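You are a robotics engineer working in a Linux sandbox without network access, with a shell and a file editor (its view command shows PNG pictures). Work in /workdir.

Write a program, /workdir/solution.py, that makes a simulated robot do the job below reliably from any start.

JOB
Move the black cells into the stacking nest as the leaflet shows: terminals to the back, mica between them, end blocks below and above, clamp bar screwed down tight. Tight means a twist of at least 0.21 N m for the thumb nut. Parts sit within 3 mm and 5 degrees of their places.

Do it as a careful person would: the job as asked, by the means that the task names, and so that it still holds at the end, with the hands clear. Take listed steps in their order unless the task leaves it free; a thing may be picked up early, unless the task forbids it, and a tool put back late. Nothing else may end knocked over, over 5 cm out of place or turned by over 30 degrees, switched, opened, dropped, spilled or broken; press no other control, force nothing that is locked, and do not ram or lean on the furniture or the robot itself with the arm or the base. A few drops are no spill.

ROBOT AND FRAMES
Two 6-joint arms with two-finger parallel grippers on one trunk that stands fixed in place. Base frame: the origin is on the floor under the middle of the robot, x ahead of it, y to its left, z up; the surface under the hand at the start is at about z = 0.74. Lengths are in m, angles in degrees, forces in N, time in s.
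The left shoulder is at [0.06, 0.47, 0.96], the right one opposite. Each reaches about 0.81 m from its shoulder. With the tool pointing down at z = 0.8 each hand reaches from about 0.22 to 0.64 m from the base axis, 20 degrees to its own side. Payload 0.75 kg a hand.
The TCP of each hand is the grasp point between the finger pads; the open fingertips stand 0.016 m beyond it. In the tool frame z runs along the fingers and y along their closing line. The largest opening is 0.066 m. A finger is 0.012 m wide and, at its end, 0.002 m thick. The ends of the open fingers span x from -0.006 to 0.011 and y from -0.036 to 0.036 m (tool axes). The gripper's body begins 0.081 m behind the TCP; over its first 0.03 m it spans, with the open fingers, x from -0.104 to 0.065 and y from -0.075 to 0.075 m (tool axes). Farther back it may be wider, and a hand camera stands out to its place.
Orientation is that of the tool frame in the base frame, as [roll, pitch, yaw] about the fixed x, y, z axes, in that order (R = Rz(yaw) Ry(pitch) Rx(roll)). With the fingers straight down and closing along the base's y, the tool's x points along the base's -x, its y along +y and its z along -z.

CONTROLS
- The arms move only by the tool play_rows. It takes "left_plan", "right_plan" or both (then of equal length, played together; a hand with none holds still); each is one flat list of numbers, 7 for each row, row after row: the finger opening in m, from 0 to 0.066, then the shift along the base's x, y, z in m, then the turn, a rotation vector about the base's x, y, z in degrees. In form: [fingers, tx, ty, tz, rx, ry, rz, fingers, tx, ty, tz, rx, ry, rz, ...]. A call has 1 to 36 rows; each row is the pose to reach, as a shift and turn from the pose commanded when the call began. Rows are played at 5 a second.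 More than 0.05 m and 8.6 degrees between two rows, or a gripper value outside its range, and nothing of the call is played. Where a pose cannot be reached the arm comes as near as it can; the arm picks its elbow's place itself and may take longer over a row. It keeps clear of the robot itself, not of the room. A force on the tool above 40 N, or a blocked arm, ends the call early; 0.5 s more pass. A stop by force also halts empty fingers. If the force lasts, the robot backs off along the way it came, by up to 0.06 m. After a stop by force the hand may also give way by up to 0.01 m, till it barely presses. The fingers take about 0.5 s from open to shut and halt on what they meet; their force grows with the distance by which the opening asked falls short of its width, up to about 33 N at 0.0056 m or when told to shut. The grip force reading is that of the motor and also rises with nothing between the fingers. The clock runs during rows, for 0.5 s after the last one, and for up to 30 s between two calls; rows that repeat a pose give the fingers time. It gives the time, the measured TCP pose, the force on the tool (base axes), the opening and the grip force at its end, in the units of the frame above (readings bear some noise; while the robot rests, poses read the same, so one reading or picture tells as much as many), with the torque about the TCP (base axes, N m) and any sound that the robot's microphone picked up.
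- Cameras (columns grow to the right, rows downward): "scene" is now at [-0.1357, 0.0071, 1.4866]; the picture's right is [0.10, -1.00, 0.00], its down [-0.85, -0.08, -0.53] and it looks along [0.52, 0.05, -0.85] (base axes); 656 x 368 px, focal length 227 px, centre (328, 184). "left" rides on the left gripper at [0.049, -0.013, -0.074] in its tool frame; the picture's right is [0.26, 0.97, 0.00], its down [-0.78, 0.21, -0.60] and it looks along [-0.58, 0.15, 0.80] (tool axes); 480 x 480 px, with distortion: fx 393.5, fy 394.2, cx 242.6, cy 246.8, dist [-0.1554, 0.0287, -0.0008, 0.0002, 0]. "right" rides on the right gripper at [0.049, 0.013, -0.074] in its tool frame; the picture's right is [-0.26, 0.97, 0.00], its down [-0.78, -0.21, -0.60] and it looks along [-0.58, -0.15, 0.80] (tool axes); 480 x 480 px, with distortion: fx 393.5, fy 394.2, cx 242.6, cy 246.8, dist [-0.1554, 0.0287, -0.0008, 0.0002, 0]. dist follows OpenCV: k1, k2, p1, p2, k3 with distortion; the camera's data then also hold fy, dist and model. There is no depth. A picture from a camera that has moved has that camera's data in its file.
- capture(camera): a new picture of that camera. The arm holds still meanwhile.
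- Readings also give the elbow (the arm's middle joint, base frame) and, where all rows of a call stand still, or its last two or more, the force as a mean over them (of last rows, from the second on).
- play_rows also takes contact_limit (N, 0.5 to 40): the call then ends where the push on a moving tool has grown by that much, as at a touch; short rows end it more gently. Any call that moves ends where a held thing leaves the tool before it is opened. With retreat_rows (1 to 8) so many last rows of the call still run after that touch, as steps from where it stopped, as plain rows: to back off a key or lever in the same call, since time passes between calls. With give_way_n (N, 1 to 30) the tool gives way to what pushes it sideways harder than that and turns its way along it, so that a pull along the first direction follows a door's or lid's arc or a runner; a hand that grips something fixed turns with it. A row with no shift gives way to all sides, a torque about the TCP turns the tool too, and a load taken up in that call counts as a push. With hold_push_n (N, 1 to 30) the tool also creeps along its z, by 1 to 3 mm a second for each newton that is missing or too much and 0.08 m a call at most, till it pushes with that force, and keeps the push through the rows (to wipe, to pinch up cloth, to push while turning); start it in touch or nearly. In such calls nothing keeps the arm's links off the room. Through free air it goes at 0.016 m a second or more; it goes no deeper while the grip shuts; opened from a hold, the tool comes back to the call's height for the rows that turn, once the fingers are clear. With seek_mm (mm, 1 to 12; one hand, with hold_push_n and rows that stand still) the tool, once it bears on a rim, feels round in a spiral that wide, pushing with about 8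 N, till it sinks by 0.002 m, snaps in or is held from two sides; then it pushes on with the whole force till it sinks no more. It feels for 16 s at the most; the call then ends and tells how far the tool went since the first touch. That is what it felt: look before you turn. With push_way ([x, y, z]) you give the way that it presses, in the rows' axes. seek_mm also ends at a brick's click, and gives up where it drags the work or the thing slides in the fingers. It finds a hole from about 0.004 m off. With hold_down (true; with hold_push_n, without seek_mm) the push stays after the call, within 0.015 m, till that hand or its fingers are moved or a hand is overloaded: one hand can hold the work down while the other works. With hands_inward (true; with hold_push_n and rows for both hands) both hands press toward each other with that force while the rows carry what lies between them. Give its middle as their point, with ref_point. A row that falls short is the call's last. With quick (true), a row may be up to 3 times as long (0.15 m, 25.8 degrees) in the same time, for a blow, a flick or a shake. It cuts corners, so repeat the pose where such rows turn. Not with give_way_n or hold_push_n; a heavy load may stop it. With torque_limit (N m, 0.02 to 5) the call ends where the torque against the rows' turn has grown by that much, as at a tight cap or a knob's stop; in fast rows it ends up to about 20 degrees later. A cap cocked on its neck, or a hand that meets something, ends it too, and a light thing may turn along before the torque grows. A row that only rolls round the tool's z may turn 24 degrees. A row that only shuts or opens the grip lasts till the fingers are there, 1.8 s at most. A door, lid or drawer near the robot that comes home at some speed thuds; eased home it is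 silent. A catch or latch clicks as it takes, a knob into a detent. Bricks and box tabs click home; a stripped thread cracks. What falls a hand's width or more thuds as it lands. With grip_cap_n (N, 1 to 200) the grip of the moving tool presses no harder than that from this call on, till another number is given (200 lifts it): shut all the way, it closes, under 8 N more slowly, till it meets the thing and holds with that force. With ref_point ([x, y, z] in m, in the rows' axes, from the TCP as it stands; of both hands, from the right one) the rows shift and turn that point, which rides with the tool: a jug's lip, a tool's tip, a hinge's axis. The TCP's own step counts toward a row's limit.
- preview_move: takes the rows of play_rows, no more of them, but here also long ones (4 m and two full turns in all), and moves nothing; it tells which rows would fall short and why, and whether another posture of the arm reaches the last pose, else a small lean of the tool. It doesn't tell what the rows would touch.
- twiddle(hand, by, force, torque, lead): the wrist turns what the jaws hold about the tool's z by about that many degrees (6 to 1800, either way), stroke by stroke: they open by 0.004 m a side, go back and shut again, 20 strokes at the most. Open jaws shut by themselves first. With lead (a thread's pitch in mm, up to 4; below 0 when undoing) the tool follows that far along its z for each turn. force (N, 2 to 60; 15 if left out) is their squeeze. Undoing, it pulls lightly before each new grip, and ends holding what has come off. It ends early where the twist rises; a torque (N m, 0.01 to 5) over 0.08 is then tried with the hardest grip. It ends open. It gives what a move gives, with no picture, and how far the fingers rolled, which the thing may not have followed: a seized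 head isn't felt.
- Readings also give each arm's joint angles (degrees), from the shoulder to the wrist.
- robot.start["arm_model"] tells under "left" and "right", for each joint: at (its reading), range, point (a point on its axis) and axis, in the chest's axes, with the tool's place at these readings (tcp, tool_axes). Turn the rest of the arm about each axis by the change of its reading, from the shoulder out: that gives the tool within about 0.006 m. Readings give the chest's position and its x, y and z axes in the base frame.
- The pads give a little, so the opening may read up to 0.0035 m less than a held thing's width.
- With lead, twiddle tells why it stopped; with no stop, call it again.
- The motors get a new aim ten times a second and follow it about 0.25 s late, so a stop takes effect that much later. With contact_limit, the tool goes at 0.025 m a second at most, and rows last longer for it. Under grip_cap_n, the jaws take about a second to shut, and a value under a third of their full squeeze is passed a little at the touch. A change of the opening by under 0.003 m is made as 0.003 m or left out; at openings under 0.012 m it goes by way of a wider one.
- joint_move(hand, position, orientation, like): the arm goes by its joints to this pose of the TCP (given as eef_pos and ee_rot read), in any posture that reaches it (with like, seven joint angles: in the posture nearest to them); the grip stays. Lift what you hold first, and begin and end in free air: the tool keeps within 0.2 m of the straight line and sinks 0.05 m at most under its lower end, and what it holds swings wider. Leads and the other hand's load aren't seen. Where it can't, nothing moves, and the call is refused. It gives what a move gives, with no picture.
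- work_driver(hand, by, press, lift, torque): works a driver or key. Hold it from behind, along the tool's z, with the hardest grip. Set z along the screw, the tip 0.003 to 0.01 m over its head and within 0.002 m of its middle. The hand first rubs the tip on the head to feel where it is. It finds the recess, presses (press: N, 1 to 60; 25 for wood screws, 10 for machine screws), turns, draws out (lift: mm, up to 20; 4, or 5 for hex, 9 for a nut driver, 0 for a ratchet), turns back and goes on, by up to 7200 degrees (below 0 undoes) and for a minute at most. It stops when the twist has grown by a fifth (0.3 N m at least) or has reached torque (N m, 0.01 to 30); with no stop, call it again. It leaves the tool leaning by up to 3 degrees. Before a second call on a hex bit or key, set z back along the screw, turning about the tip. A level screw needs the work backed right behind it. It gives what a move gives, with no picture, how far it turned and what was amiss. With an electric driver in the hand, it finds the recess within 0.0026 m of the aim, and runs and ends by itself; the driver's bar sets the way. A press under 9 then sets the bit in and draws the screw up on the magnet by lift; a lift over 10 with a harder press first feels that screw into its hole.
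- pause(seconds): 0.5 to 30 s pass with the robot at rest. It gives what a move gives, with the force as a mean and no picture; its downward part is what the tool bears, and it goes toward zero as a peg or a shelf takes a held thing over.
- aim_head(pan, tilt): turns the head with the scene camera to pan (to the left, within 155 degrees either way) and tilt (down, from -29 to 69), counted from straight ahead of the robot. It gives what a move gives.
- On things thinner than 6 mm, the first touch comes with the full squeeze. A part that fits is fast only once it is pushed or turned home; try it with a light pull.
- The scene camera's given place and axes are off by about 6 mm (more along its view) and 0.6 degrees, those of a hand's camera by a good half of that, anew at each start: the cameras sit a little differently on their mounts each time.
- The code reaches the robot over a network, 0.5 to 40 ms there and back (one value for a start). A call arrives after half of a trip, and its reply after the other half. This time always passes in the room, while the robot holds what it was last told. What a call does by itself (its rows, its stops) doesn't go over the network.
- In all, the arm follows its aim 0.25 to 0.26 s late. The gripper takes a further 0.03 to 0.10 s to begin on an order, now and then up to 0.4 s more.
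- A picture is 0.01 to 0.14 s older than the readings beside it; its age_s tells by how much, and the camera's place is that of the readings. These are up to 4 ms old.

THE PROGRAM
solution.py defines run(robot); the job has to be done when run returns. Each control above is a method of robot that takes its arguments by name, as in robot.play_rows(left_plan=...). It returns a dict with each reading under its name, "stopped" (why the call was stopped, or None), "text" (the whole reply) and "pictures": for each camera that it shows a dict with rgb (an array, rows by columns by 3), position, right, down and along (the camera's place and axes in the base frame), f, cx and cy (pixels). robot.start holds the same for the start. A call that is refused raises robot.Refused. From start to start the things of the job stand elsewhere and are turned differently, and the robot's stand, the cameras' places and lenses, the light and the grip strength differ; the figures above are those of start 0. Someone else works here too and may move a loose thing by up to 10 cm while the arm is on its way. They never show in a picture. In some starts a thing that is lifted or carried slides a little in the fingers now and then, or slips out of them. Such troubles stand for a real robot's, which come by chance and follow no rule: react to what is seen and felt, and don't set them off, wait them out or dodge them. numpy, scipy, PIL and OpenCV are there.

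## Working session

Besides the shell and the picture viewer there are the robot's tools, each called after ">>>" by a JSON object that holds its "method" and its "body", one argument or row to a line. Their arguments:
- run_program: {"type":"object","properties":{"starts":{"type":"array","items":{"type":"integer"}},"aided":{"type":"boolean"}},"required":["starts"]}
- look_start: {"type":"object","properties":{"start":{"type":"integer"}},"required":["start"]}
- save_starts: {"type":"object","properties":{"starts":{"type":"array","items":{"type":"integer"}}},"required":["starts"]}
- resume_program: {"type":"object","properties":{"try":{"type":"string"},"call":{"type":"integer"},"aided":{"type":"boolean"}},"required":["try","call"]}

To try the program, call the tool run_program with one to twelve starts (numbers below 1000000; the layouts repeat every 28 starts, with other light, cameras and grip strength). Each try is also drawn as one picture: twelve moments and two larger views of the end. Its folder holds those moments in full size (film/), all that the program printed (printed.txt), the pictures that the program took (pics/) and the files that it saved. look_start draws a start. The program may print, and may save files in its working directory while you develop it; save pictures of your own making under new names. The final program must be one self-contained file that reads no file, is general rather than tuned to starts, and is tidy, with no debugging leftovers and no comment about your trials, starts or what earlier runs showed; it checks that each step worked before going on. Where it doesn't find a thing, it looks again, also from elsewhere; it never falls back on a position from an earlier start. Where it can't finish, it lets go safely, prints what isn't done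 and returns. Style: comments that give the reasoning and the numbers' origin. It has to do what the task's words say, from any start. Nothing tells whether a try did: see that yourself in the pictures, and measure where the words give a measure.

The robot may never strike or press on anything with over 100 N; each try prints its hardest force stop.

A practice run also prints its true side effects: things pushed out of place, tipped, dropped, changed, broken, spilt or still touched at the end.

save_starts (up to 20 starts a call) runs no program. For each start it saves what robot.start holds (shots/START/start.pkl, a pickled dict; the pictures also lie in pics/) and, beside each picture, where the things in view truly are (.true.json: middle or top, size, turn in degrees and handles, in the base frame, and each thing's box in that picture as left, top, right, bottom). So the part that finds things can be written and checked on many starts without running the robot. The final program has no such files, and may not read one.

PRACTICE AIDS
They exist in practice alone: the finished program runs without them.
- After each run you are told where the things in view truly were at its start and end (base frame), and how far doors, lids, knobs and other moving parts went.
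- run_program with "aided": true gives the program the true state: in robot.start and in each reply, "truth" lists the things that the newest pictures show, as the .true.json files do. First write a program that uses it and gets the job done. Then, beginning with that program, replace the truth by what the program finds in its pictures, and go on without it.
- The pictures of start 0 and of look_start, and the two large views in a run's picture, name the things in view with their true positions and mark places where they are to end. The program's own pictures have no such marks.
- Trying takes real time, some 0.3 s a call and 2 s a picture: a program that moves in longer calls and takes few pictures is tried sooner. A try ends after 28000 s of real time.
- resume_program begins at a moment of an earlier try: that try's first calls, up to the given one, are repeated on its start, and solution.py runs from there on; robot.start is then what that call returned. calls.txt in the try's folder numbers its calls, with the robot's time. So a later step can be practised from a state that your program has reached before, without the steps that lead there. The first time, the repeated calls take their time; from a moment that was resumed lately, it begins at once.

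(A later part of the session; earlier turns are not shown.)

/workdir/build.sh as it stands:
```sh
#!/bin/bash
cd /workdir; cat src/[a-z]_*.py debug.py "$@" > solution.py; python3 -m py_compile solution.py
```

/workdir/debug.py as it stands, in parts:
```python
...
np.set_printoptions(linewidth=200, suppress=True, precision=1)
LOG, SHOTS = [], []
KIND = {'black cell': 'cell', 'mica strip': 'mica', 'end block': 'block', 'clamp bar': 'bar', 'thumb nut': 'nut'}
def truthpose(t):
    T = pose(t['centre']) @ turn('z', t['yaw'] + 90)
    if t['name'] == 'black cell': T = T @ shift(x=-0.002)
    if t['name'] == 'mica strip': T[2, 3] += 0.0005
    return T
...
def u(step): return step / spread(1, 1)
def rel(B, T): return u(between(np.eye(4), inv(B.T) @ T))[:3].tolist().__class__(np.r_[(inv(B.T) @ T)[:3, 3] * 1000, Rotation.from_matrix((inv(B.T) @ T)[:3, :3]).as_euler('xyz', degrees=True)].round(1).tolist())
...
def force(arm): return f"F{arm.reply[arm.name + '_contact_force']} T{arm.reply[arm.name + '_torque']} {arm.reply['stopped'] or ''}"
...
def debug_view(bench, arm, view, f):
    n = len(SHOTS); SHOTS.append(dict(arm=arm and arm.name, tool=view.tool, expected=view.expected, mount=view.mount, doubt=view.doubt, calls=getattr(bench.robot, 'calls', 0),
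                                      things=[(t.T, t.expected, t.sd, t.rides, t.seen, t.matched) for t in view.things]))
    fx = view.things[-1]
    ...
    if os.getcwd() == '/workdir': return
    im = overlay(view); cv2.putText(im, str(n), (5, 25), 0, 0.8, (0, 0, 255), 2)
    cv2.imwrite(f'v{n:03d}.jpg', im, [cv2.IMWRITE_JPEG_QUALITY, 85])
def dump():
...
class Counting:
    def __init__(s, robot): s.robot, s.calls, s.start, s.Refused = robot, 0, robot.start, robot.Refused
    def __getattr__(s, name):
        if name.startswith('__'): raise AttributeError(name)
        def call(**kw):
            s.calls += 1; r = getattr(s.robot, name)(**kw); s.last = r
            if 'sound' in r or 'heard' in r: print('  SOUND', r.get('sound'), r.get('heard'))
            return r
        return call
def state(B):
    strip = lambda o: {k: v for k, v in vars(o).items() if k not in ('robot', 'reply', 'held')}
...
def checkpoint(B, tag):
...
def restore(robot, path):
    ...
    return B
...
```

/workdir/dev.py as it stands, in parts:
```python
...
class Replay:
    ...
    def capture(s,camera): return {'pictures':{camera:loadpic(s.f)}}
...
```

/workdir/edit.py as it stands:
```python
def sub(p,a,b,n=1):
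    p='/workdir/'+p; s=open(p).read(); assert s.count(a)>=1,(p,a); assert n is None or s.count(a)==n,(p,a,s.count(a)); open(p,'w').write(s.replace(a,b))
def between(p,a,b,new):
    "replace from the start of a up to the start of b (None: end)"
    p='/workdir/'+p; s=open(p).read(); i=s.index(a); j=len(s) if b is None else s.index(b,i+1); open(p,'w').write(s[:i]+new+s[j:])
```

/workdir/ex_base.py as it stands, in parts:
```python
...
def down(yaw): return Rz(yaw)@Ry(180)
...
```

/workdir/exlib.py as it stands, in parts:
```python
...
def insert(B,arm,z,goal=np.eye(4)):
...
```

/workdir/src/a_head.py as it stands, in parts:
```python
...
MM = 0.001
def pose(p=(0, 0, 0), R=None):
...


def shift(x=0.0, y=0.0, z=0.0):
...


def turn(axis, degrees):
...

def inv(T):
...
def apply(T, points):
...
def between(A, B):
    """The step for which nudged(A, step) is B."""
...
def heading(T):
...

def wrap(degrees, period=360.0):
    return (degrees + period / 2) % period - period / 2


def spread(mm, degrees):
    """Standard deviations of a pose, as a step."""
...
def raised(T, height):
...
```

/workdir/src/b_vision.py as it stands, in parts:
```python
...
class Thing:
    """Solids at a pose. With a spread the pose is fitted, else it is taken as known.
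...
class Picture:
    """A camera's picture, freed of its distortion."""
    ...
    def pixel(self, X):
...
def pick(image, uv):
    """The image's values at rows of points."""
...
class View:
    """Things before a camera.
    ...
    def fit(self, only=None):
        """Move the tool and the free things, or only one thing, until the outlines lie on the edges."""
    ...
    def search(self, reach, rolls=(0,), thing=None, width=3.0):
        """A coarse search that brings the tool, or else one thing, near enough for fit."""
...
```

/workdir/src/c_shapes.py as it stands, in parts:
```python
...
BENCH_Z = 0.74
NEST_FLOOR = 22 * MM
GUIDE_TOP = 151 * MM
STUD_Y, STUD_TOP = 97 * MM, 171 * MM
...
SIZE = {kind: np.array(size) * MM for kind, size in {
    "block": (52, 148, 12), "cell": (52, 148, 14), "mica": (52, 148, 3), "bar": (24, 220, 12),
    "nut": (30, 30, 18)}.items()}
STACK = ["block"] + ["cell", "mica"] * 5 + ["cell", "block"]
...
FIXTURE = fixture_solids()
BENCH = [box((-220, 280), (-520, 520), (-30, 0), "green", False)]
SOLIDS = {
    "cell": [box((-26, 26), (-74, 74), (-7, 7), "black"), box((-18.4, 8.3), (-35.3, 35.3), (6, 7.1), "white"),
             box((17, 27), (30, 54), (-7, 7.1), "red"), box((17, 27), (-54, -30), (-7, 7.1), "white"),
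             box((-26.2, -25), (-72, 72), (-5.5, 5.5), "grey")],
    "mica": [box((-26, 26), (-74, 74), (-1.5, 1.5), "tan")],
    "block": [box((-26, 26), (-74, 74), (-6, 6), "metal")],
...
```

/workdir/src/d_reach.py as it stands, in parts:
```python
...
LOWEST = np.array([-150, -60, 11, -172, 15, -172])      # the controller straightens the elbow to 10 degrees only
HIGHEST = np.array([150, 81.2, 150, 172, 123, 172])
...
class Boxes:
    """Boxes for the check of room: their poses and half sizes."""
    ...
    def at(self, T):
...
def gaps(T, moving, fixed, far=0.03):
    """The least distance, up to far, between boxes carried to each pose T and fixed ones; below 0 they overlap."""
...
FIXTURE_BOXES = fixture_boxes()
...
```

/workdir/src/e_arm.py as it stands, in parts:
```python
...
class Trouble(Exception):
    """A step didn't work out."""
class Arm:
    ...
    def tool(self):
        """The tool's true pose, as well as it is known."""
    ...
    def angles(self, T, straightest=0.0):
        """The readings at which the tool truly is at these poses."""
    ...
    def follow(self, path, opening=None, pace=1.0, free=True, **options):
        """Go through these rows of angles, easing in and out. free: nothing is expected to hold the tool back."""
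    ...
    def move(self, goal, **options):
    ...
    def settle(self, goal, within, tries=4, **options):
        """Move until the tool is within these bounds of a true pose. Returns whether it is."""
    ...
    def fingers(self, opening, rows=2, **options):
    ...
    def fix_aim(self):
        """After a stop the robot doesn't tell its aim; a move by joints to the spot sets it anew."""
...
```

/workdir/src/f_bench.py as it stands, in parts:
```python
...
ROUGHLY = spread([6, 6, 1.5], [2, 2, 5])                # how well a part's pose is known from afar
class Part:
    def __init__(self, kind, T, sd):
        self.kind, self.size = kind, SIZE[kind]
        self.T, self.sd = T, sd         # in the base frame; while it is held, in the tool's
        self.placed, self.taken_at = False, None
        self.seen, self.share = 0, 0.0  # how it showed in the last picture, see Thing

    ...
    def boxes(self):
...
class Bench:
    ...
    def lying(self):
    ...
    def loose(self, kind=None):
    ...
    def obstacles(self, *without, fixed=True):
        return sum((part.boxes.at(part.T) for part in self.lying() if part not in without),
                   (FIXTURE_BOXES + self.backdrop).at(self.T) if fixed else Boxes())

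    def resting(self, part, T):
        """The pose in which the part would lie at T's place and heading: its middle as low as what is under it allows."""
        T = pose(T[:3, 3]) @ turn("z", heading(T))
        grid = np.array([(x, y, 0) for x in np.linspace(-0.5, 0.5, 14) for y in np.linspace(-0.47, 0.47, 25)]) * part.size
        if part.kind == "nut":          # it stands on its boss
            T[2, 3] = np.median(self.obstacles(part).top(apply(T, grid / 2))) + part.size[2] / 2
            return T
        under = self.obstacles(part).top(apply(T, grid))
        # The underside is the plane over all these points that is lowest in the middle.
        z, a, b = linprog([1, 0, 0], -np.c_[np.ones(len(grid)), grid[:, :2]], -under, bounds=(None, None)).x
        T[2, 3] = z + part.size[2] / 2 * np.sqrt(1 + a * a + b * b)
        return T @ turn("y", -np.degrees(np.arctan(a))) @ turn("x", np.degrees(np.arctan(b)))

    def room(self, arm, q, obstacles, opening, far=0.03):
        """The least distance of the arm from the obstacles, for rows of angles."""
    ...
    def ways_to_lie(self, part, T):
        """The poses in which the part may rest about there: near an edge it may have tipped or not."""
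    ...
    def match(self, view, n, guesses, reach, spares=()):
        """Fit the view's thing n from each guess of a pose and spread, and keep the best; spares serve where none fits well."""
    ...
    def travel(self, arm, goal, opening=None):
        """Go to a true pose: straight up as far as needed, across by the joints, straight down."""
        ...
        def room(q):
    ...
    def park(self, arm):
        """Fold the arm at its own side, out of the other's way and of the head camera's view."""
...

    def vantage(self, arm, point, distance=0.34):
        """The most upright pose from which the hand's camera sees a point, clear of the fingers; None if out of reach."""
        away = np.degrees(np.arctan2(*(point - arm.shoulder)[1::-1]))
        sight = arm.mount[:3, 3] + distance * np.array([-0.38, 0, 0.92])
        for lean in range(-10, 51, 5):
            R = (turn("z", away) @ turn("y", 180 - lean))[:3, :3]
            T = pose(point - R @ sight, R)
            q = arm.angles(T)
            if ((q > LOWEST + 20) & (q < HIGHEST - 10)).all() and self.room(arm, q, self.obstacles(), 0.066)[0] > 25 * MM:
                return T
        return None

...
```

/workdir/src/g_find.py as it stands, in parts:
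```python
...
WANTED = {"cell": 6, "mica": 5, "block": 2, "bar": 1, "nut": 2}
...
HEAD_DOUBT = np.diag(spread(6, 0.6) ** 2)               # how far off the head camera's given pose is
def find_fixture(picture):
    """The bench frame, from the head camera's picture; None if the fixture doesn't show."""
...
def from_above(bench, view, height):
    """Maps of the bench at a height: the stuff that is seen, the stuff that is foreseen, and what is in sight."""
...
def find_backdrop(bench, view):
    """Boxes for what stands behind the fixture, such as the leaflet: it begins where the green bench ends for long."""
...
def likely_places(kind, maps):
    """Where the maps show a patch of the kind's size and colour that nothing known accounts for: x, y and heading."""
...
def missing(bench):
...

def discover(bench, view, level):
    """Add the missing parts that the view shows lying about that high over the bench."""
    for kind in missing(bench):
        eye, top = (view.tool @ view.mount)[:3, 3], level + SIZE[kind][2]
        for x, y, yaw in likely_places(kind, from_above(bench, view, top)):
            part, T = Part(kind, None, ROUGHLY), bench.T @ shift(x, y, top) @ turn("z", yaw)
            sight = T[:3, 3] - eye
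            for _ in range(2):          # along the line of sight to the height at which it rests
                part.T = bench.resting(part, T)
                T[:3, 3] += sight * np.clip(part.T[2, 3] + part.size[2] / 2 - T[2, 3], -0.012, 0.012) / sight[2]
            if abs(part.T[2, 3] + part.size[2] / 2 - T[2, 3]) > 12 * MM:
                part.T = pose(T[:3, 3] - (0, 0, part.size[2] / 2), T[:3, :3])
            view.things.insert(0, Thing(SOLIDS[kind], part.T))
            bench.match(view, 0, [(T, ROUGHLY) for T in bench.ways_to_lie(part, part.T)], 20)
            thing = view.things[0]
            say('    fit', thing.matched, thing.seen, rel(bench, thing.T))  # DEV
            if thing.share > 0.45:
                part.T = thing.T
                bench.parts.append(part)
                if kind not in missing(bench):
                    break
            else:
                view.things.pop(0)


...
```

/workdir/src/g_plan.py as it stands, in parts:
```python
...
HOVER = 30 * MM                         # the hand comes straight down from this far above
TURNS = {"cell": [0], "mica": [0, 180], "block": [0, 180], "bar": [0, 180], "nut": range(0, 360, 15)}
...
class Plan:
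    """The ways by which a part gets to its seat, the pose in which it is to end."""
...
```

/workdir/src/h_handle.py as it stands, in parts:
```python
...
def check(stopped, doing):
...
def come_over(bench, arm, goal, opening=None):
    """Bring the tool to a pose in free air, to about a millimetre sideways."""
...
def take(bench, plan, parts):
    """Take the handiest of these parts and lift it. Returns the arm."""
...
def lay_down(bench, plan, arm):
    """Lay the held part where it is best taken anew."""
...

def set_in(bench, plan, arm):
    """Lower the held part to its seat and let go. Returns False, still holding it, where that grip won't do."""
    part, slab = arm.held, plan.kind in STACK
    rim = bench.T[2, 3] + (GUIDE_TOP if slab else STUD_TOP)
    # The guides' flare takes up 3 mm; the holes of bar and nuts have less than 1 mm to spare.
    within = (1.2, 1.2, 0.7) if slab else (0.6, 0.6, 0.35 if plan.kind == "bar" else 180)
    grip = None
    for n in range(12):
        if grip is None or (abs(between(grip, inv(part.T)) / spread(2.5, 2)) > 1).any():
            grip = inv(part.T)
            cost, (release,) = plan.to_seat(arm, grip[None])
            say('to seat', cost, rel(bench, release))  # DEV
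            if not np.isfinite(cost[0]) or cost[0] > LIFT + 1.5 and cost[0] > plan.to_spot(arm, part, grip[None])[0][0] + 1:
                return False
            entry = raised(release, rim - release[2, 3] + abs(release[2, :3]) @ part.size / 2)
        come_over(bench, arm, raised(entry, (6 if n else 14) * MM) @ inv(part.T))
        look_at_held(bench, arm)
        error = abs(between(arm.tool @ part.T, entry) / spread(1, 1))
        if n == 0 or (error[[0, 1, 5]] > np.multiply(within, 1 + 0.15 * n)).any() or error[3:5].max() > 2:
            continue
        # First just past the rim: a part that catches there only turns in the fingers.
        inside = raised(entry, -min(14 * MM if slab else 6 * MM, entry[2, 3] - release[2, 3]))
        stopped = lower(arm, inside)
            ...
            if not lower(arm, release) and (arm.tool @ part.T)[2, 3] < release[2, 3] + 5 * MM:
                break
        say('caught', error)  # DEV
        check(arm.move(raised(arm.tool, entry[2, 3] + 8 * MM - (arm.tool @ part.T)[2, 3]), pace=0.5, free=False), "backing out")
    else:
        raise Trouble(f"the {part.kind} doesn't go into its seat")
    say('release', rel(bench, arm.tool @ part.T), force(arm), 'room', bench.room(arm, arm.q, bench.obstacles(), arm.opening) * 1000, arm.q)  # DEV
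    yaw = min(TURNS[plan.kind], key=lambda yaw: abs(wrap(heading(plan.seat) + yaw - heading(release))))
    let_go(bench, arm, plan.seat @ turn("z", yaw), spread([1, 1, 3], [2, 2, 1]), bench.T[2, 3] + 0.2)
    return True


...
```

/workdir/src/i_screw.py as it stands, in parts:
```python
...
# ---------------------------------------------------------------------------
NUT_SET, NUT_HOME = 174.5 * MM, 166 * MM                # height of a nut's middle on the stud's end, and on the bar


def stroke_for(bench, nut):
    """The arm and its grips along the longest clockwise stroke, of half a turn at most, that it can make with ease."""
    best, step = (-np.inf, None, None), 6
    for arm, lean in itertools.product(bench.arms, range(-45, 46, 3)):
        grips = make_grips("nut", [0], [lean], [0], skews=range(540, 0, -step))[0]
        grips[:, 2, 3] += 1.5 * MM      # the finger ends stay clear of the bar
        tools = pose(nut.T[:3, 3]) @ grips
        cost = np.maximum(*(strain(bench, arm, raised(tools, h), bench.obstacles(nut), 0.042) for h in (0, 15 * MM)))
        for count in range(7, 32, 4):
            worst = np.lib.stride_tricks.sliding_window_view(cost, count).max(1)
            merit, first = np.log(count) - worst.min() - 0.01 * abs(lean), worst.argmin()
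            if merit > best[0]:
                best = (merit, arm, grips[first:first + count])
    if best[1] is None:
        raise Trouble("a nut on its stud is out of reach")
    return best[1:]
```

```bash
cd /workdir; cat runs/015_start0/printed.txt | cut -c1-210
```

```text
    back
    aim -129.3 q -127.7 lag -1.59 F[1.5, 0.0, -2.9] T[-0.05, -0.21, -0.17]  0.0287  ['left_mean force: [1.08, -0.15, -2.67]', 'right_mean force: [-0.1, 0.21, -0.09]']
    aim -130.8 q -128.2 lag -2.61 F[3.8, -2.6, -0.6] T[0.01, -0.07, -0.37]  0.0287 [([0.48, 0.147, 0.906], -174.0, 0)] ['left_mean force: [3.8, -2.36, -0.83]', 'right_mean force: [-0.04, 0.09, 0.06]']
    aim -132.3 q -129.8 lag -2.52 F[3.5, -1.6, 0.6] T[-0.03, -0.1, -0.34]  0.0289  ['left_mean force: [3.35, -1.59, 0.01]', 'right_mean force: [0.21, 0.0, -0.21]']
    aim -133.8 q -131.6 lag -2.21 F[3.3, -1.2, -0.8] T[-0.01, -0.09, -0.31]  0.0289 [([0.48, 0.147, 0.906], -173.0, 0)] ['left_mean force: [3.25, -1.56, -0.36]', 'right_mean force: [-0.03, 0.1, -0.16]']
    aim -135.3 q -133.0 lag -2.27 F[2.9, -2.3, -0.9] T[-0.02, -0.11, -0.35]  0.0289  ['left_mean force: [2.6, -1.35, -0.06]', 'right_mean force: [0.07, 0.27, 0.23]']
    aim -136.8 q -134.4 lag -2.32 F[3.9, -2.3, -0.5] T[-0.02, 0.0, -0.36]  0.0289 [([0.48, 0.147, 0.906], -173.0, 0)] ['left_mean force: [2.72, -1.73, 0.42]', 'right_mean force: [0.03, 0.1, 0.21]']
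    aim -138.3 q -136.3 lag -2.01 F[0.8, 0.7, -2.3] T[-0.03, -0.06, -0.29]  0.0289  ['left_mean force: [1.31, -0.45, -0.92]', 'right_mean force: [-0.16, 0.1, 0.0]']
    aim -139.8 q -138.1 lag -1.63 F[0.6, -0.2, -2.3] T[-0.06, -0.09, -0.22]  0.0289 [([0.48, 0.147, 0.906], -172.0, 0)] ['left_mean force: [1.31, -0.4, -1.16]', 'right_mean force: [0.04, -0.37, 0.01]']
    aim -144.8 q -143.1 lag -1.63 F[2.4, -1.0, 0.6] T[0.12, -0.02, -0.19]  0.0287  ['left_mean force: [2.06, -1.18, -0.01]', 'right_mean force: [0.14, -0.24, 0.06]']
    aim -149.8 q -148.7 lag -1.03 F[2.9, -1.2, 0.2] T[0.02, 0.05, -0.13]  0.0281 [([0.48, 0.147, 0.906], -171.0, 0)] ['left_mean force: [1.1, -0.54, 0.36]', 'right_mean force: [0.37, 0.26, -0.15]']
    aim -154.8 q -152.2 lag -2.52 F[2.8, -1.2, 1.0] T[0.09, -0.02, -0.36]  0.0281  ['left_mean force: [2.37, -1.35, -0.24]', 'right_mean force: [0.11, -0.03, -0.31]']
    aim -159.8 q -157.8 lag -1.94 F[2.1, -1.6, 0.4] T[0.05, 0.05, -0.27]  0.0281 [([0.48, 0.147, 0.906], -166.0, 0)] ['left_mean force: [1.25, -0.64, -0.21]', 'right_mean force: [-0.04, -0.13, -0.19]']
    aim -164.8 q -163.9 lag -0.89 F[3.8, -3.3, 1.0] T[-0.09, 0.29, -0.14]  0.0281  ['left_mean force: [3.01, -2.15, 0.95]', 'right_mean force: [-0.38, 0.07, 0.48]']
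    aim -169.8 q -168.9 lag -0.88 F[0.7, -0.9, -1.3] T[0.04, 0.08, -0.05]  0.0281 [([0.48, 0.147, 0.906], -155.0, 0)] ['left_mean force: [0.81, -0.93, -0.01]', 'right_mean force: [-0.09, -0.21, -0.17]']
    aim -174.8 q -174.1 lag -0.65 F[1.7, -1.2, 0.3] T[0.13, 0.05, -0.08]  0.0281  ['left_mean force: [1.65, -1.11, -0.24]', 'right_mean force: [0.42, -0.32, 0.28]']
    aim -179.8 q -174.6 lag -5.17 F[1.5, -2.6, 0.0] T[-0.01, -0.23, -0.05]  0.0281 [([0.48, 0.147, 0.906], -149.0, 0)] []
    F[-0.9, 1.5, -1.7] T[-0.07, -0.11, 0.0] 
    on
    aim -176.8 q -173.5 lag -3.29 F[-2.1, 1.0, 1.4] T[-0.2, 0.07, 0.09]  0.0281  ['left_mean force: [-1.25, 0.76, -0.19]', 'right_mean force: [0.08, 0.05, -0.04]']
    aim -173.8 q -170.2 lag -3.52 F[-1.4, 0.7, -0.7] T[-0.09, -0.05, 0.1]  0.0281 [([0.48, 0.147, 0.906], -154.0, 0)] ['left_mean force: [-2.01, 0.89, -0.02]', 'right_mean force: [-0.2, 0.21, -0.1]']
    aim -170.8 q -167.7 lag -3.10 F[1.6, -1.8, -0.3] T[-0.08, 0.17, 0.13]  0.0281  ['left_mean force: [1.38, -1.52, -0.14]', 'right_mean force: [-0.15, 0.39, 0.31]']
    aim -167.8 q -165.0 lag -2.82 F[1.8, -2.1, -0.5] T[-0.03, 0.11, 0.2]  0.0281 [([0.48, 0.147, 0.906], -159.0, 0)] ['left_mean force: [1.88, -1.78, 0.17]', 'right_mean force: [-0.05, -0.35, -0.08]']
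    aim -164.8 q -162.1 lag -2.65 F[1.4, -1.7, -0.3] T[-0.02, 0.09, 0.21]  0.0281  ['left_mean force: [1.75, -2.21, -0.11]', 'right_mean force: [0.09, -0.04, 0.19]']
    aim -161.8 q -159.0 lag -2.74 F[0.5, -1.5, -0.8] T[0.01, 0.04, 0.29]  0.0281 [([0.48, 0.147, 0.906], -164.0, 0)] ['left_mean force: [0.99, -1.59, -0.04]', 'right_mean force: [0.05, 0.12, 0.22]']
    aim -158.8 q -156.7 lag -2.07 F[0.6, -1.5, -0.3] T[0.02, 0.15, 0.29]  0.0281  ['left_mean force: [1.39, -1.41, 0.1]', 'right_mean force: [0.03, -0.12, -0.2]']
    aim -155.8 q -153.7 lag -2.11 F[1.3, -2.9, 0.1] T[0.06, 0.21, 0.36]  0.0281 [([0.48, 0.147, 0.906], -168.0, 0)] ['left_mean force: [1.27, -2.32, -0.19]', 'right_mean force: [0.2, -0.02, 0.06]']
    aim -152.8 q -151.0 lag -1.82 F[1.9, -0.8, 0.3] T[0.02, 0.08, 0.36]  0.0281  ['left_mean force: [0.66, -1.56, -0.18]', 'right_mean force: [-0.18, 0.02, 0.21]']
    aim -149.8 q -148.3 lag -1.50 F[-2.4, 0.8, 0.6] T[-0.04, -0.1, 0.47]  0.0281 [([0.48, 0.147, 0.906], -172.0, 0)] ['left_mean force: [-1.54, -0.01, -0.35]', 'right_mean force: [-0.07, -0.06, 0.04]']
    aim -148.3 q -147.0 lag -1.23 F[-2.7, -0.1, -0.1] T[0.01, -0.08, 0.42]  0.0281  ['left_mean force: [-1.31, 0.29, -0.18]', 'right_mean force: [-0.09, -0.05, 0.11]']
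    aim -146.8 q -145.4 lag -1.38 F[-0.5, -0.5, 0.5] T[0.03, 0.11, 0.43]  0.0283 [([0.48, 0.147, 0.906], -174.0, 0)] ['left_mean force: [0.21, -0.78, -0.24]', 'right_mean force: [-0.14, 0.09, -0.07]']
    aim -145.3 q -144.0 lag -1.28 F[-1.9, 0.2, -0.1] T[0.03, 0.05, 0.49]  0.0283  ['left_mean force: [-1.29, -0.05, -0.21]', 'right_mean force: [-0.11, 0.06, 0.22]']
    aim -143.8 q -142.8 lag -0.94 F[-1.1, -0.5, 0.6] T[-0.04, 0.1, 0.51]  0.0283 [([0.48, 0.147, 0.906], -176.0, 0)] ['left_mean force: [-1.7, -0.13, -0.05]', 'right_mean force: [0.13, 0.17, -0.07]']
    aim -142.3 q -141.5 lag -0.78 F[1.5, -1.8, -0.3] T[0.02, 0.1, 0.5]  0.0283  ['left_mean force: [0.78, -1.9, -0.1]', 'right_mean force: [-0.3, -0.03, 0.03]']
    aim -140.8 q -139.3 lag -1.51 F[1.0, -2.3, -0.3] T[0.0, 0.06, 0.45]  0.0285 [([0.48, 0.147, 0.906], -177.0, 0)] ['left_mean force: [1.32, -1.47, 0.09]', 'right_mean force: [0.12, 0.07, -0.08]']
    aim -139.3 q -137.6 lag -1.62 F[1.6, -0.9, -0.2] T[0.0, 0.09, 0.45]  0.0285  ['left_mean force: [1.41, -1.57, 0.21]', 'right_mean force: [-0.02, 0.1, 0.41]']
    aim -137.8 q -136.2 lag -1.52 F[2.3, -2.8, -0.2] T[0.08, 0.22, 0.43]  0.0287 [([0.48, 0.147, 0.906], -177.0, 0)] ['left_mean force: [1.8, -2.79, -0.26]', 'right_mean force: [-0.04, 0.16, -0.06]']
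    aim -136.3 q -134.5 lag -1.73 F[0.3, -0.2, -1.3] T[-0.09, -0.06, 0.36]  0.0287  ['left_mean force: [1.59, -1.47, 0.08]', 'right_mean force: [-0.27, 0.14, -0.07]']
    aim -134.8 q -132.7 lag -2.06 F[1.1, -2.1, 1.0] T[0.04, 0.04, 0.33]  0.0287 [([0.48, 0.147, 0.906], -178.0, 0)] ['left_mean force: [2.19, -2.49, 0.14]', 'right_mean force: [0.36, -0.05, -0.49]']
    aim -133.3 q -130.9 lag -2.38 F[2.3, -2.8, -0.1] T[0.04, 0.28, 0.31]  0.0287  ['left_mean force: [1.76, -2.09, 0.09]', 'right_mean force: [0.07, -0.41, -0.21]']
    aim -131.8 q -129.6 lag -2.19 F[2.6, -3.1, 0.2] T[0.05, 0.2, 0.29]  0.0287 [([0.48, 0.147, 0.906], -178.0, 0)] ['left_mean force: [1.51, -2.0, 0.09]', 'right_mean force: [-0.07, 0.14, 0.29]']
    aim -130.3 q -127.8 lag -2.47 F[1.9, -1.6, 0.0] T[0.0, 0.27, 0.28]  0.0287  ['left_mean force: [-0.07, -0.41, -0.12]', 'right_mean force: [0.03, 0.03, 0.14]']
    aim -128.8 q -126.2 lag -2.55 F[1.1, -0.1, -0.3] T[0.0, 0.2, 0.25]  0.0287 [([0.48, 0.147, 0.906], -178.0, 0)] ['left_mean force: [0.86, -0.79, 0.09]', 'right_mean force: [-0.17, 0.18, 0.22]']
    aim -127.3 q -124.5 lag -2.73 F[-0.2, 0.1, -0.3] T[0.01, 0.2, 0.27]  0.0287  ['left_mean force: [0.84, -0.48, 0.15]', 'right_mean force: [0.17, 0.0, 0.01]']
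    aim -125.8 q -122.7 lag -3.02 F[-1.6, 0.9, -0.4] T[-0.08, -0.01, 0.21]  0.0285 [([0.48, 0.147, 0.906], -179.0, 0)] ['left_mean force: [-0.65, 1.09, 0.18]', 'right_mean force: [0.27, -0.01, -0.14]']
    aim -124.3 q -121.4 lag -2.88 F[1.7, -1.7, 0.3] T[0.01, 0.22, 0.15]  0.0283  ['left_mean force: [2.51, -2.66, -0.13]', 'right_mean force: [0.15, -0.13, 0.04]']
    aim -122.8 q -119.4 lag -3.33 F[-1.5, 1.1, -1.6] T[-0.11, 0.04, 0.17]  0.0283 [([0.48, 0.147, 0.906], -179.0, 0)] ['left_mean force: [-1.01, 1.16, -0.35]', 'right_mean force: [0.07, 0.04, -0.09]']
    aim -121.3 q -117.7 lag -3.56 F[-2.4, 2.6, -0.7] T[-0.09, -0.06, 0.15]  0.0281  ['left_mean force: [-2.33, 1.97, -0.15]', 'right_mean force: [-0.12, 0.1, 0.32]']
    aim -119.8 q -116.4 lag -3.35 F[1.3, 0.2, -0.2] T[-0.01, 0.1, 0.13]  0.0281 [([0.48, 0.147, 0.906], -179.0, 0)] ['left_mean force: [-0.77, 1.07, 0.14]', 'right_mean force: [-0.04, 0.14, -0.32]']
    aim -118.3 q -115.0 lag -3.25 F[0.1, 0.3, 0.1] T[-0.04, -0.02, 0.16]  0.0281  ['left_mean force: [0.73, -0.26, 0.19]', 'right_mean force: [-0.05, 0.09, -0.34]']
    aim -116.8 q -113.8 lag -2.95 F[-1.8, 1.9, 0.2] T[-0.02, 0.06, 0.29]  0.0279 [([0.48, 0.147, 0.906], -179.0, 0)] ['left_mean force: [-1.81, 2.28, 0.08]', 'right_mean force: [-0.05, 0.12, -0.18]']
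    aim -115.3 q -113.0 lag -2.29 F[-0.3, 0.2, 1.1] T[-0.03, -0.06, 0.32]  0.0279  ['left_mean force: [0.32, 0.12, 0.02]', 'right_mean force: [0.01, 0.3, 0.07]']
    aim -113.8 q -111.8 lag -1.98 F[0.7, 0.0, 0.3] T[0.03, 0.03, 0.39]  0.0279 [([0.48, 0.147, 0.906], -179.0, 0)] ['left_mean force: [0.09, -0.14, -0.19]', 'right_mean force: [-0.08, 0.08, 0.15]']
    aim -112.3 q -110.7 lag -1.60 F[-2.4, 1.8, -1.7] T[-0.12, -0.1, 0.44]  0.0279  ['left_mean force: [0.86, -0.96, -0.48]', 'right_mean force: [-0.32, 0.02, 0.1]']
    aim -110.8 q -109.7 lag -1.09 F[2.5, -2.6, 0.4] T[0.05, 0.12, 0.43]  0.0281 [([0.48, 0.147, 0.906], -180.0, 0)] ['left_mean force: [2.49, -1.42, -0.2]', 'right_mean force: [-0.03, 0.33, -0.21]']
    aim -109.3 q -108.1 lag -1.21 F[-1.4, 1.2, -0.2] T[0.11, 0.05, 0.49]  0.0281  ['left_mean force: [-1.15, 0.98, -0.67]', 'right_mean force: [0.07, -0.07, -0.15]']
    aim -107.8 q -106.6 lag -1.19 F[2.9, -0.8, 0.1] T[0.1, 0.24, 0.45]  0.0281 [([0.48, 0.147, 0.906], 180.0, 0)] ['left_mean force: [1.84, -1.27, -0.44]', 'right_mean force: [-0.14, -0.17, 0.38]']
    aim -106.3 q -105.0 lag -1.31 F[-0.5, 1.2, -1.3] T[0.0, -0.03, 0.48]  0.0281  ['left_mean force: [-0.65, 1.21, -1.09]', 'right_mean force: [0.14, -0.15, -0.02]']
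    aim -104.8 q -103.2 lag -1.58 F[-0.2, -0.1, -0.4] T[0.05, 0.0, 0.44]  0.0283 [([0.48, 0.147, 0.906], 179.0, 0)] ['left_mean force: [0.75, 0.11, -0.08]', 'right_mean force: [0.07, -0.35, -0.04]']
    aim -103.3 q -101.4 lag -1.87 F[1.0, 0.1, 0.1] T[0.09, 0.05, 0.43]  0.0283  ['left_mean force: [1.63, -0.49, -0.41]', 'right_mean force: [-0.24, -0.18, 0.11]']
    aim -100.3 q -98.5 lag -1.72 F[5.9, -2.4, 0.1] T[0.11, 0.23, 0.4]  0.0285 [([0.48, 0.147, 0.906], 179.0, 0)] ['left_mean force: [4.43, -2.81, 0.18]', 'right_mean force: [0.16, 0.36, 0.1]']
    aim -97.3 q -94.1 lag -3.14 F[5.1, -0.2, 0.1] T[0.07, -0.04, 0.13]  0.0283  ['left_mean force: [5.37, -1.68, 0.19]', 'right_mean force: [-0.23, 0.31, 0.09]']
    aim -94.3 q -91.2 lag -3.10 F[2.3, -0.4, -0.1] T[0.02, -0.16, 0.23]  0.0279 [([0.48, 0.147, 0.906], 179.0, 0)] ['left_mean force: [4.15, -1.57, 0.24]', 'right_mean force: [0.17, -0.01, 0.35]']
    aim -91.3 q -88.8 lag -2.52 F[4.9, -1.6, -5.7] T[-0.09, -0.17, 0.32]  0.0277  ['left_mean force: [4.35, -1.69, -4.39]', 'right_mean force: [-0.03, 0.01, -0.25]']
    aim -88.3 q -86.2 lag -2.08 F[4.7, -0.7, -5.6] T[-0.04, -0.19, 0.35]  0.0277 [([0.48, 0.147, 0.906], 179.0, 0)] ['left_mean force: [5.58, -1.5, -5.49]', 'right_mean force: [-0.22, 0.0, 0.34]']
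    aim -85.3 q -83.6 lag -1.71 F[8.2, -5.1, -2.2] T[0.12, 0.04, 0.4]  0.0277  ['left_mean force: [8.66, -4.21, -1.61]', 'right_mean force: [0.11, 0.14, -0.24]']
    aim -82.3 q -80.9 lag -1.34 F[8.9, -3.8, -1.5] T[0.09, -0.02, 0.42]  0.0277 [([0.48, 0.147, 0.906], 179.0, 0)] ['left_mean force: [8.6, -4.21, -2.03]', 'right_mean force: [0.1, -0.13, -0.02]']
    aim -79.3 q -76.1 lag -3.13 F[11.3, -4.8, -2.0] T[0.05, -0.05, 0.15]  0.0264  ['left_mean force: [11.5, -5.46, -2.1]', 'right_mean force: [0.2, 0.32, -0.28]']
    aim -76.3 q -73.2 lag -3.09 F[10.2, -4.3, -6.1] T[-0.02, -0.3, 0.16]  0.0258 [([0.48, 0.147, 0.906], 179.0, 0)] ['left_mean force: [10.89, -4.78, -4.71]', 'right_mean force: [0.04, 0.08, -0.08]']
    F[-1.4, 0.8, -1.2] T[-0.02, -0.1, -0.02] 
    back
    aim -77.8 q -72.1 lag -5.64 F[5.3, -3.5, 0.0] T[0.19, 0.06, -0.19]  0.0287  ['left_mean force: [4.03, -3.12, -0.18]', 'right_mean force: [0.16, 0.28, 0.0]']
    aim -79.3 q -73.9 lag -5.40 F[4.9, -4.2, -0.2] T[0.08, 0.0, -0.17]  0.0285 [([0.48, 0.147, 0.906], 179.0, 0)] ['left_mean force: [2.82, -2.87, -0.1]', 'right_mean force: [0.08, 0.14, -0.14]']
    aim -80.8 q -75.0 lag -5.75 F[4.2, -3.7, 0.7] T[0.05, -0.02, -0.17]  0.0283  ['left_mean force: [4.03, -3.8, -0.13]', 'right_mean force: [-0.06, 0.09, 0.1]']
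    aim -82.3 q -76.9 lag -5.36 F[3.9, -2.9, -0.2] T[0.1, 0.01, -0.13]  0.0283 [([0.48, 0.147, 0.906], 179.0, 0)] ['left_mean force: [3.47, -3.7, 0.02]', 'right_mean force: [0.49, -0.33, 0.02]']
    aim -83.8 q -78.7 lag -5.11 F[1.2, -1.5, 0.0] T[0.05, -0.12, -0.08]  0.0281  ['left_mean force: [1.93, -3.02, -0.14]', 'right_mean force: [0.13, -0.26, -0.35]']
    aim -85.3 q -79.7 lag -5.52 F[2.7, -2.3, -1.7] T[0.07, -0.1, -0.19]  0.0279 [([0.48, 0.147, 0.906], 179.0, 0)] ['left_mean force: [1.11, -1.97, -0.16]', 'right_mean force: [-0.05, -0.22, 0.23]']
    aim -86.8 q -81.1 lag -5.71 F[0.1, -2.3, 0.2] T[-0.03, -0.13, -0.21]  0.0279  ['left_mean force: [1.53, -1.44, -0.19]', 'right_mean force: [0.12, -0.36, 0.02]']
    aim -88.3 q -81.9 lag -6.32 F[2.7, -3.5, 0.5] T[0.02, -0.07, -0.22]  0.0279 [([0.48, 0.147, 0.906], 179.0, 0)] ['left_mean force: [3.73, -3.68, -0.21]', 'right_mean force: [-0.22, 0.14, 0.36]']
    aim -89.8 q -83.3 lag -6.51 F[2.9, -2.3, -0.3] T[-0.04, -0.07, -0.3]  0.0279  ['left_mean force: [1.91, -1.68, -0.26]', 'right_mean force: [0.08, -0.18, -0.12]']
    aim -91.3 q -84.6 lag -6.66 F[3.9, -4.0, 0.5] T[-0.04, -0.07, -0.3]  0.0279 [([0.48, 0.147, 0.906], 180.0, 0)] ['left_mean force: [3.71, -3.46, -0.16]', 'right_mean force: [0.11, 0.11, 0.29]']
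    aim -92.8 q -85.9 lag -6.84 F[3.8, -4.0, 0.2] T[-0.04, -0.08, -0.34]  0.0279  ['left_mean force: [3.77, -3.61, -0.16]', 'right_mean force: [0.19, 0.04, -0.01]']
    aim -94.3 q -87.2 lag -7.04 F[0.8, -1.2, 0.1] T[-0.06, -0.13, -0.41]  0.0279 [([0.48, 0.147, 0.906], -179.0, 0)] ['left_mean force: [1.08, -2.04, 0.08]', 'right_mean force: [0.11, -0.1, 0.13]']
    aim -95.8 q -88.7 lag -7.08 F[2.5, -1.8, 0.2] T[-0.07, 0.0, -0.37]  0.0279  ['left_mean force: [1.57, -1.37, 0.37]', 'right_mean force: [-0.08, -0.25, -0.15]']
    aim -97.3 q -90.3 lag -6.93 F[2.5, -1.5, 0.4] T[0.05, 0.06, -0.4]  0.0279 [([0.48, 0.147, 0.906], -179.0, 0)] ['left_mean force: [2.2, -2.23, 0.11]', 'right_mean force: [0.16, -0.15, 0.12]']
```

```bash
cd /workdir; python3 - <<'E'
from edit import *
sub('src/a_head.py','''def wrap(''','''def upright(T):
    return pose(T[:3, 3]) @ turn("z", heading(T))


def wrap(''')
sub('src/f_bench.py','''        T = pose(T[:3, 3]) @ turn("z", heading(T))
        grid''','''        T = upright(T)
        grid''')
sub('src/f_bench.py','''        self.placed, self.taken_at = False, None
''','''        self.placed = self.tight = False
        self.taken_at = None            # the tool's pose when it gripped the part
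''')
between('src/f_bench.py','''    def vantage(self''',None,'''    def go_and_see(self, arm, point, focus=None, calibrate=False):
        """Look at a point, clear of the fingers, from as upright a pose as the arm reaches. Returns the view, or None."""
        away = np.degrees(np.arctan2(*(point - arm.shoulder)[1::-1]))
        for lean, distance in itertools.product(range(-10, 56, 5), (0.32, 0.38)):
            R = (turn("z", away) @ turn("y", 180 - lean))[:3, :3]
            T = pose(point - R @ (arm.mount[:3, 3] + distance * np.array([-0.38, 0, 0.92])), R)
            q = arm.angles(T)
            if ((q > LOWEST + 20) & (q < HIGHEST - 10)).all() and self.room(arm, q, self.obstacles(), 0.066)[0] > 25 * MM:
                self.use(arm)
                self.travel(arm, T, 0.066)
                return self.look(arm, focus, focus is not None, calibrate)
        return None

    def use(self, arm):
        """Make way for this arm."""
        for other in self.arms:
            if other is not arm:
                self.park(other)
''')
between('src/g_find.py','def discover(',None,'''def terminals_first(view, T):
    """A cell's pose, turned round if its red terminal shows at the other side."""
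    ways = [T, T @ turn("z", 180)]
    tab = np.array([(x, y, 7) for x in (19, 22, 25) for y in (34, 42, 50)]) * MM
    uv = np.array([view.picture.pixel(apply(inv(view.tool @ view.mount) @ way, tab)) for way in ways])
    redness = pick(view.picture.colour, uv)[..., 1].mean(1)
    return ways[int(redness[1] > redness[0] + 0.15)]


def discover(bench, view, level):
    """Add the missing parts that the view shows lying about that high over the bench."""
    for kind in missing(bench):
        eye, top = (view.tool @ view.mount)[:3, 3], level + SIZE[kind][2]
        for x, y, yaw in likely_places(kind, from_above(bench, view, top)):
            part, T = Part(kind, None, ROUGHLY), bench.T @ shift(x, y, top) @ turn("z", yaw)
            sight = T[:3, 3] - eye
            for _ in range(2):          # along the line of sight to the height at which it rests
                part.T = bench.resting(part, T)
                T[:3, 3] += sight * np.clip(part.T[2, 3] + part.size[2] / 2 - T[2, 3], -0.012, 0.012) / sight[2]
            if abs(part.T[2, 3] + part.size[2] / 2 - T[2, 3]) > 12 * MM:
                continue
            view.things.insert(0, Thing(SOLIDS[kind], part.T))
            bench.match(view, 0, [(T, ROUGHLY) for T in bench.ways_to_lie(part, part.T)], 20)
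            thing = view.things[0]
            say('    fit', thing.matched, thing.seen, rel(bench, thing.T))  # DEV
            if thing.share > 0.45 and gaps(thing.T, part.boxes, bench.obstacles())[0] > -6 * MM:
                part.T = thing.T = thing.expected = terminals_first(view, thing.T) if kind == "cell" else thing.T
                bench.parts.append(part)
                if kind not in missing(bench):
                    break
            else:
                view.things.pop(0)


def head_view(bench, picture):
    """Forget the loose parts, and find anew those that the head camera's picture shows on the bench."""
    view = View(picture, [], picture.T, np.eye(4), HEAD_DOUBT)
    for n in range(2):                  # parts hide edges of the fixture, so the first fit, without them, is a little off
        bench.parts = [part for part in bench.parts if part.placed]
        view.things = [Thing(SOLIDS[part.kind], part.T) for part in bench.parts] + [Thing(BENCH + FIXTURE, bench.T)]
        if n == 0:
            view.search(16)
            view.fit()
        bench.backdrop = find_backdrop(bench, view)
        discover(bench, view, 8 * MM)
        if n == 0:
            view.fit()
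    return view


def find_bench(bench):
    """Find the fixture with the head camera, and measure each hand's camera and each arm's errors against it."""
    for arm in bench.arms:
        bench.park(arm)
    for pan, tilt in ((0, 50), (15, 62), (-15, 40)):
        bench.robot.aim_head(pan=pan, tilt=tilt)
        picture = Picture(bench.robot.capture(camera="scene")["pictures"]["scene"])
        T = find_fixture(picture)
        if T is not None:
            break
    else:
        raise Trouble("the stacking nest isn't to be seen")
    bench.T = T
    view = head_view(bench, picture)
    bench.T = upright(picture.T @ inv(view.tool) @ T)
    bench.T[2, 3] = BENCH_Z
    for part in bench.parts:
        part.T = bench.T @ inv(T) @ part.T
    debug_view(bench, None, view, None)  # DEV
    for arm in bench.arms[::-1]:
        bench.go_and_see(arm, apply(bench.T, (-0.05, 0.18 * arm.side, 0)), calibrate=True)


def find_parts(bench, anew):
    """Find the parts that are missing, or all loose ones anew: what the head camera doesn't show, with the hands' cameras."""
    # A part that has slipped may also lie in the nest or across the guides.
    levels = [8 * MM, max([part.T[2, 3] + part.size[2] / 2 - BENCH_Z for part in bench.parts if part.placed] + [NEST_FLOOR]),
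              GUIDE_TOP]
    if anew:
        for arm in bench.arms:
            bench.park(arm)
        view = head_view(bench, Picture(bench.robot.capture(camera="scene")["pictures"]["scene"]))
        for level in levels[1:]:
            discover(bench, view, level)
        debug_view(bench, None, view, None)  # DEV
    left, right = bench.arms
    for arm, x, y in ((left, 110, 0), (left, 100, 300), (left, -120, 300), (left, -120, 50),
                      (right, 110, -50), (right, 100, -300), (right, -120, -300), (right, -120, 0)):
        view = missing(bench) and bench.go_and_see(arm, apply(bench.T, (x * MM, y * MM, 0)))
        for level in levels if view else ():
            discover(bench, view, level)
    if missing(bench):
        raise Trouble("not found: " + ", ".join(missing(bench)))
''')
sub('src/h_handle.py','''def set_in(bench, plan, arm):
    """Lower the held part to its seat and let go. Returns False, still holding it, where that grip won't do."""''','''def set_in(bench, plan, arm):
    """Lower the held part to its seat and let go. Where the grip won't do for that, the part stays in the hand."""''')
sub('src/h_handle.py','''                return False
            entry''','''                return
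            entry''')
sub('src/h_handle.py','''bench.T[2, 3] + 0.2)
    return True
''','''bench.T[2, 3] + 0.2)
''')
E
cat >> src/i_screw.py <<'E'


def screw_down(bench, nut):
    """Turn a nut that sits on its stud down on the bar, and tighten it."""
    arm, grips = stroke_for(bench, nut)
    stroke = STROKE_STEP * (len(grips) - 1)

    def tools(some, height=0.0):
        return raised(pose(nut.T[:3, 3]) @ grips[some], height)

    def look():
        nut.sd = spread([1, 1, 2], 1)
        bench.look(arm, nut)
        say('nut', rel(bench, nut.T), nut.share)  # DEV
        if nut.share < 0.45:
            nut.placed = False
            raise Trouble("a nut isn't on its stud")

    bench.use(arm)
    for height in (25 * MM, 15 * MM):
        come_over(bench, arm, tools(0, height), NUT_JAWS)
        look()
    seated = False
    for n in range(int(1.5 * (NUT_SET - NUT_HOME) / PITCH * 360 / stroke) + 4):
        arm.settle(tools(0), spread([1.2, 1.2, 2.2], 2), 3, pace=0.5)
        check(arm.reply["stopped"] or arm.fingers(0.0, 3, grip_cap_n=200), "gripping a nut")
        # The hand bears down by a millimetre, so that the thread takes.
        path = arm.angles(tools(slice(1, None), min(arm.tool[2, 3] - tools(0)[2, 3], 2 * MM) - MM))
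        if seated:
            # The pads slip round the nut at about 0.45 N m, so turning on can't strip the thread.
            twists = []
            for q in path[:5]:
                check(arm.follow(q[None], pace=0.3, free=False), "tightening a nut")
                twists.append(arm.reply[arm.name + "_torque"][2])
            say('twists', twists)  # DEV
            nut.tight = sorted(twists)[-2] > TIGHT + 0.08       # the reading is good to about 0.08 N m
            stopped = None
        else:
            stopped = arm.follow(path, free=False, torque_limit=0.35)
            say('stroke', n, force(arm), u(between(tools(-1), arm.tool)))  # DEV
        arm.fingers(NUT_JAWS, 2)
        arm.fix_aim()
        if nut.tight:
            break
        reached = np.linalg.norm(arm.angles(tools(slice(None))) - arm.q, axis=1).argmin()
        nut.T = raised(nut.T, -PITCH * STROKE_STEP * reached / 360)
        check(arm.follow(arm.angles(tools(slice(reached, None, -1), MM))), "going back round a nut")
        if stopped or n % 4 == 0:
            look()
        seated = stopped and nut.T[2, 3] < BENCH_Z + NUT_HOME + 2 * MM
    check(arm.move(raised(arm.tool, 20 * MM), pace=0.5), "leaving a nut")
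    look()
    if not nut.tight:
        raise Trouble("a nut doesn't get tight")
E
python3 - <<'E'
from edit import *
sub('src/i_screw.py','''and on the bar
''','''and on the bar
PITCH = 1.25 * MM                       # M8
TIGHT = 0.21                            # N m
STROKE_STEP = 6                         # degrees between the poses of a stroke
NUT_JAWS = 44 * MM
''')
sub('src/i_screw.py','best, step = (-np.inf, None, None), 6','best = (-np.inf, None, None)')
sub('src/i_screw.py','range(540, 0, -step)','range(540, 0, -STROKE_STEP)')
sub('src/i_screw.py','bench.obstacles(nut), 0.042)','bench.obstacles(nut), NUT_JAWS)')
E
cat > src/j_job.py <<'E'


# ---------------------------------------------------------------------------
# The job, in the leaflet's order.
# ---------------------------------------------------------------------------
def seats(bench):
    """Each part's kind and the pose in which it is let go."""
    kinds = STACK + ["bar"]
    tops = NEST_FLOOR + np.cumsum([SIZE[kind][2] for kind in kinds])
    return ([(kind, bench.T @ shift(z=top - SIZE[kind][2] / 2)) for kind, top in zip(kinds, tops)]
            + [("nut", bench.T @ shift(0, y, NUT_SET)) for y in (STUD_Y, -STUD_Y)])


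def sits(part, kind, seat):
    """Whether the part is in this seat. Guides and studs hold it much closer than a picture tells."""
    steps = [between(seat @ turn("z", yaw), part.T) / spread([4, 4, 4.5], [6, 6, 10]) for yaw in TURNS[kind]]
    return part.kind == kind and abs(np.array(steps)).max(1).min() < 1


def in_the_nest(bench, part):
    return (abs(apply(inv(bench.T), part.T[:3, 3])[:2]) < (55 * MM, 115 * MM)).all()


def bring(bench, kind, seat, parts, to_seat=True):
    """Bring one of these parts to the seat, laying it down on the way where that is needed; or only lay it down."""
    for _ in range(4):
        plan = Plan(bench, kind, seat)
        arm = take(bench, plan, parts)
        part = arm.held
        if to_seat:
            set_in(bench, plan, arm)
        if not arm.held:
            if part.share < 0.45 or not sits(part, kind, seat):
                bench.go_and_see(arm, seat[:3, 3], part)
            if part.share < 0.45:
                raise Trouble(f"the {kind} doesn't show in its seat")
            part.placed = sits(part, kind, seat)
        else:
            lay_down(bench, plan, arm)
        if part.placed or not to_seat:
            return
        parts = [part]
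    raise Trouble(f"the {kind} didn't get to its seat")


def next_step(bench):
    """Do what comes next, by what is known of the bench. Returns False when nothing is left to do."""
    places = seats(bench)
    placed = [part for part in bench.parts if part.placed]
    slack = [part for part in placed if part.kind == "nut" and not part.tight]
    if slack:
        screw_down(bench, slack[0])
        return True
    if len(placed) == len(places):
        return False
    kind, seat = places[len(placed)]
    for part in bench.loose():
        if in_the_nest(bench, part):    # it has slipped, or was let go and hangs
            bench.go_and_see(bench.arms[int(bench.T[1, 3] < 0)], part.T[:3, 3], part)
            part.placed = part.share > 0.45 and sits(part, kind, seat)
            if not part.placed:
                bring(bench, part.kind, dict(places)[part.kind] if part.kind != kind else seat, [part], part.kind == kind)
            return True
    # A nut behind the nest is only within reach over the empty nest, so it is brought to the front first.
    behind = [nut for nut in bench.loose("nut") if apply(inv(bench.T), nut.T[:3, 3])[0] > 0]
    if behind and not placed:
        bring(bench, *places[-2], behind, to_seat=False)
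    else:
        bring(bench, kind, seat, bench.loose(kind))
    return True


def get_clear(bench):
    """After a trouble: put back what is still held, open the fingers, and rise."""
    for arm in bench.arms:
        if not arm.parked:
            part = arm.held
            if part and arm.opening > part.size[0] - 5 * MM:
                come_over(bench, arm, raised(part.taken_at, HOVER))
                arm.move(raised(part.taken_at, MM), pace=0.4, free=False)
            if part:
                arm.held, part.T = None, bench.resting(part, part.taken_at @ part.T)
            arm.fingers(max(arm.opening + 10 * MM, 40 * MM), 3, grip_cap_n=200)
            arm.move(raised(arm.tool, 40 * MM), pace=0.5, free=False)
            arm.fix_aim()


def run(robot):
    robot = Counting(robot)  # DEV
    bench, troubles, shaken = Bench(robot), 0, False
    if RESUME: bench = restore(robot, RESUME)  # DEV
    while troubles < 25:
        try:
            if bench.T is None:
                find_bench(bench)
            elif shaken:
                get_clear(bench)
            find_parts(bench, anew=shaken)
            shaken = False
            checkpoint(bench, str(sum(part.placed for part in bench.parts)))  # DEV
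            if STOP(bench): break  # DEV
            if not next_step(bench):
                break
        except (Trouble, robot.Refused) as trouble:
            print("Trouble:", trouble)
            troubles, shaken = troubles + 1, True
    dump()  # DEV
    try:
        if shaken and bench.T is not None:
            get_clear(bench)
        for arm in bench.arms:
            bench.park(arm)
    except (Trouble, robot.Refused) as trouble:
        print("Trouble:", trouble)
    left = [kind for kind, count in WANTED.items() if sum(part.kind == kind and part.placed for part in bench.parts) < count]
    if left or sum(part.tight for part in bench.parts) < 2:
        print("Not done: the nuts aren't both tight." + "".join(f" A {kind} isn't in place." for kind in left))
    else:
        print("Done: the stack is built and clamped.")
E
python3 - <<'E'
from edit import *
sub('src/f_bench.py','''        return sum((part.boxes.at(part.T) for part in self.lying() if part not in without),
                   (FIXTURE_BOXES + self.backdrop).at(self.T) if fixed else Boxes())''','''        return sum((part.boxes.at(part.T) for part in self.lying() if part not in without),
                   (FIXTURE_BOXES + self.backdrop).at(self.T) if fixed and self.T is not None else Boxes())''')
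sub('debug.py','LOG, SHOTS = [], []','LOG, SHOTS, RESUME = [], [], None\ndef STOP(B): return False')
E
cat > ex10.py <<'E'
def STOP(B):
    TT = B.robot.truth
    c = np.array([t['centre'] for t in TT if t['name'] == 'black cell']).mean(0)
    T0 = shift(round(c[0] + 0.007, 2), round(c[1] - 0.2935, 2), 0.74)
    print('bench', u(between(T0, B.T)), 'shoulders', [a.error[6:9] * 1000 for a in B.arms])
    for p in B.parts:
        T = T0 @ inv(B.T) @ p.T
        t = min([t for t in TT if KIND.get(t['name']) == p.kind], key=lambda t: np.linalg.norm(t['centre'] - T[:3, 3])); O = truthpose(t)
        d = (T[:3, 3] - O[:3, 3]) * 1000; dy = wrap(heading(T) - heading(O), 360 if p.kind == 'cell' else 180) * (p.kind != 'nut'); dt = np.degrees(np.arccos(T[2, 2])) - t['tilt']
        if abs(d).max() > 4 or abs(dy) > 3 or abs(dt) > 4: print('  OFF', p.kind, rel(B, p.T), d, round(dy), round(dt))
    return True
say = lambda *a: None
E
python3 - <<'E'
from edit import *
sub('debug.py','''robot.start, robot.Refused
''','''robot.start, robot.Refused; s.truth = []
''')
sub('debug.py','''s.last = r
''','''s.last = r
            if name == 'capture' and 'truth' in r:
                TT = r['truth']; TT = TT['things'] if isinstance(TT, dict) else TT
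                s.truth = [t for t in s.truth if t['centre'] not in [o['centre'] for o in TT]] + TT
''')
E
./build.sh ex10.py
```

```text
(no output)
```

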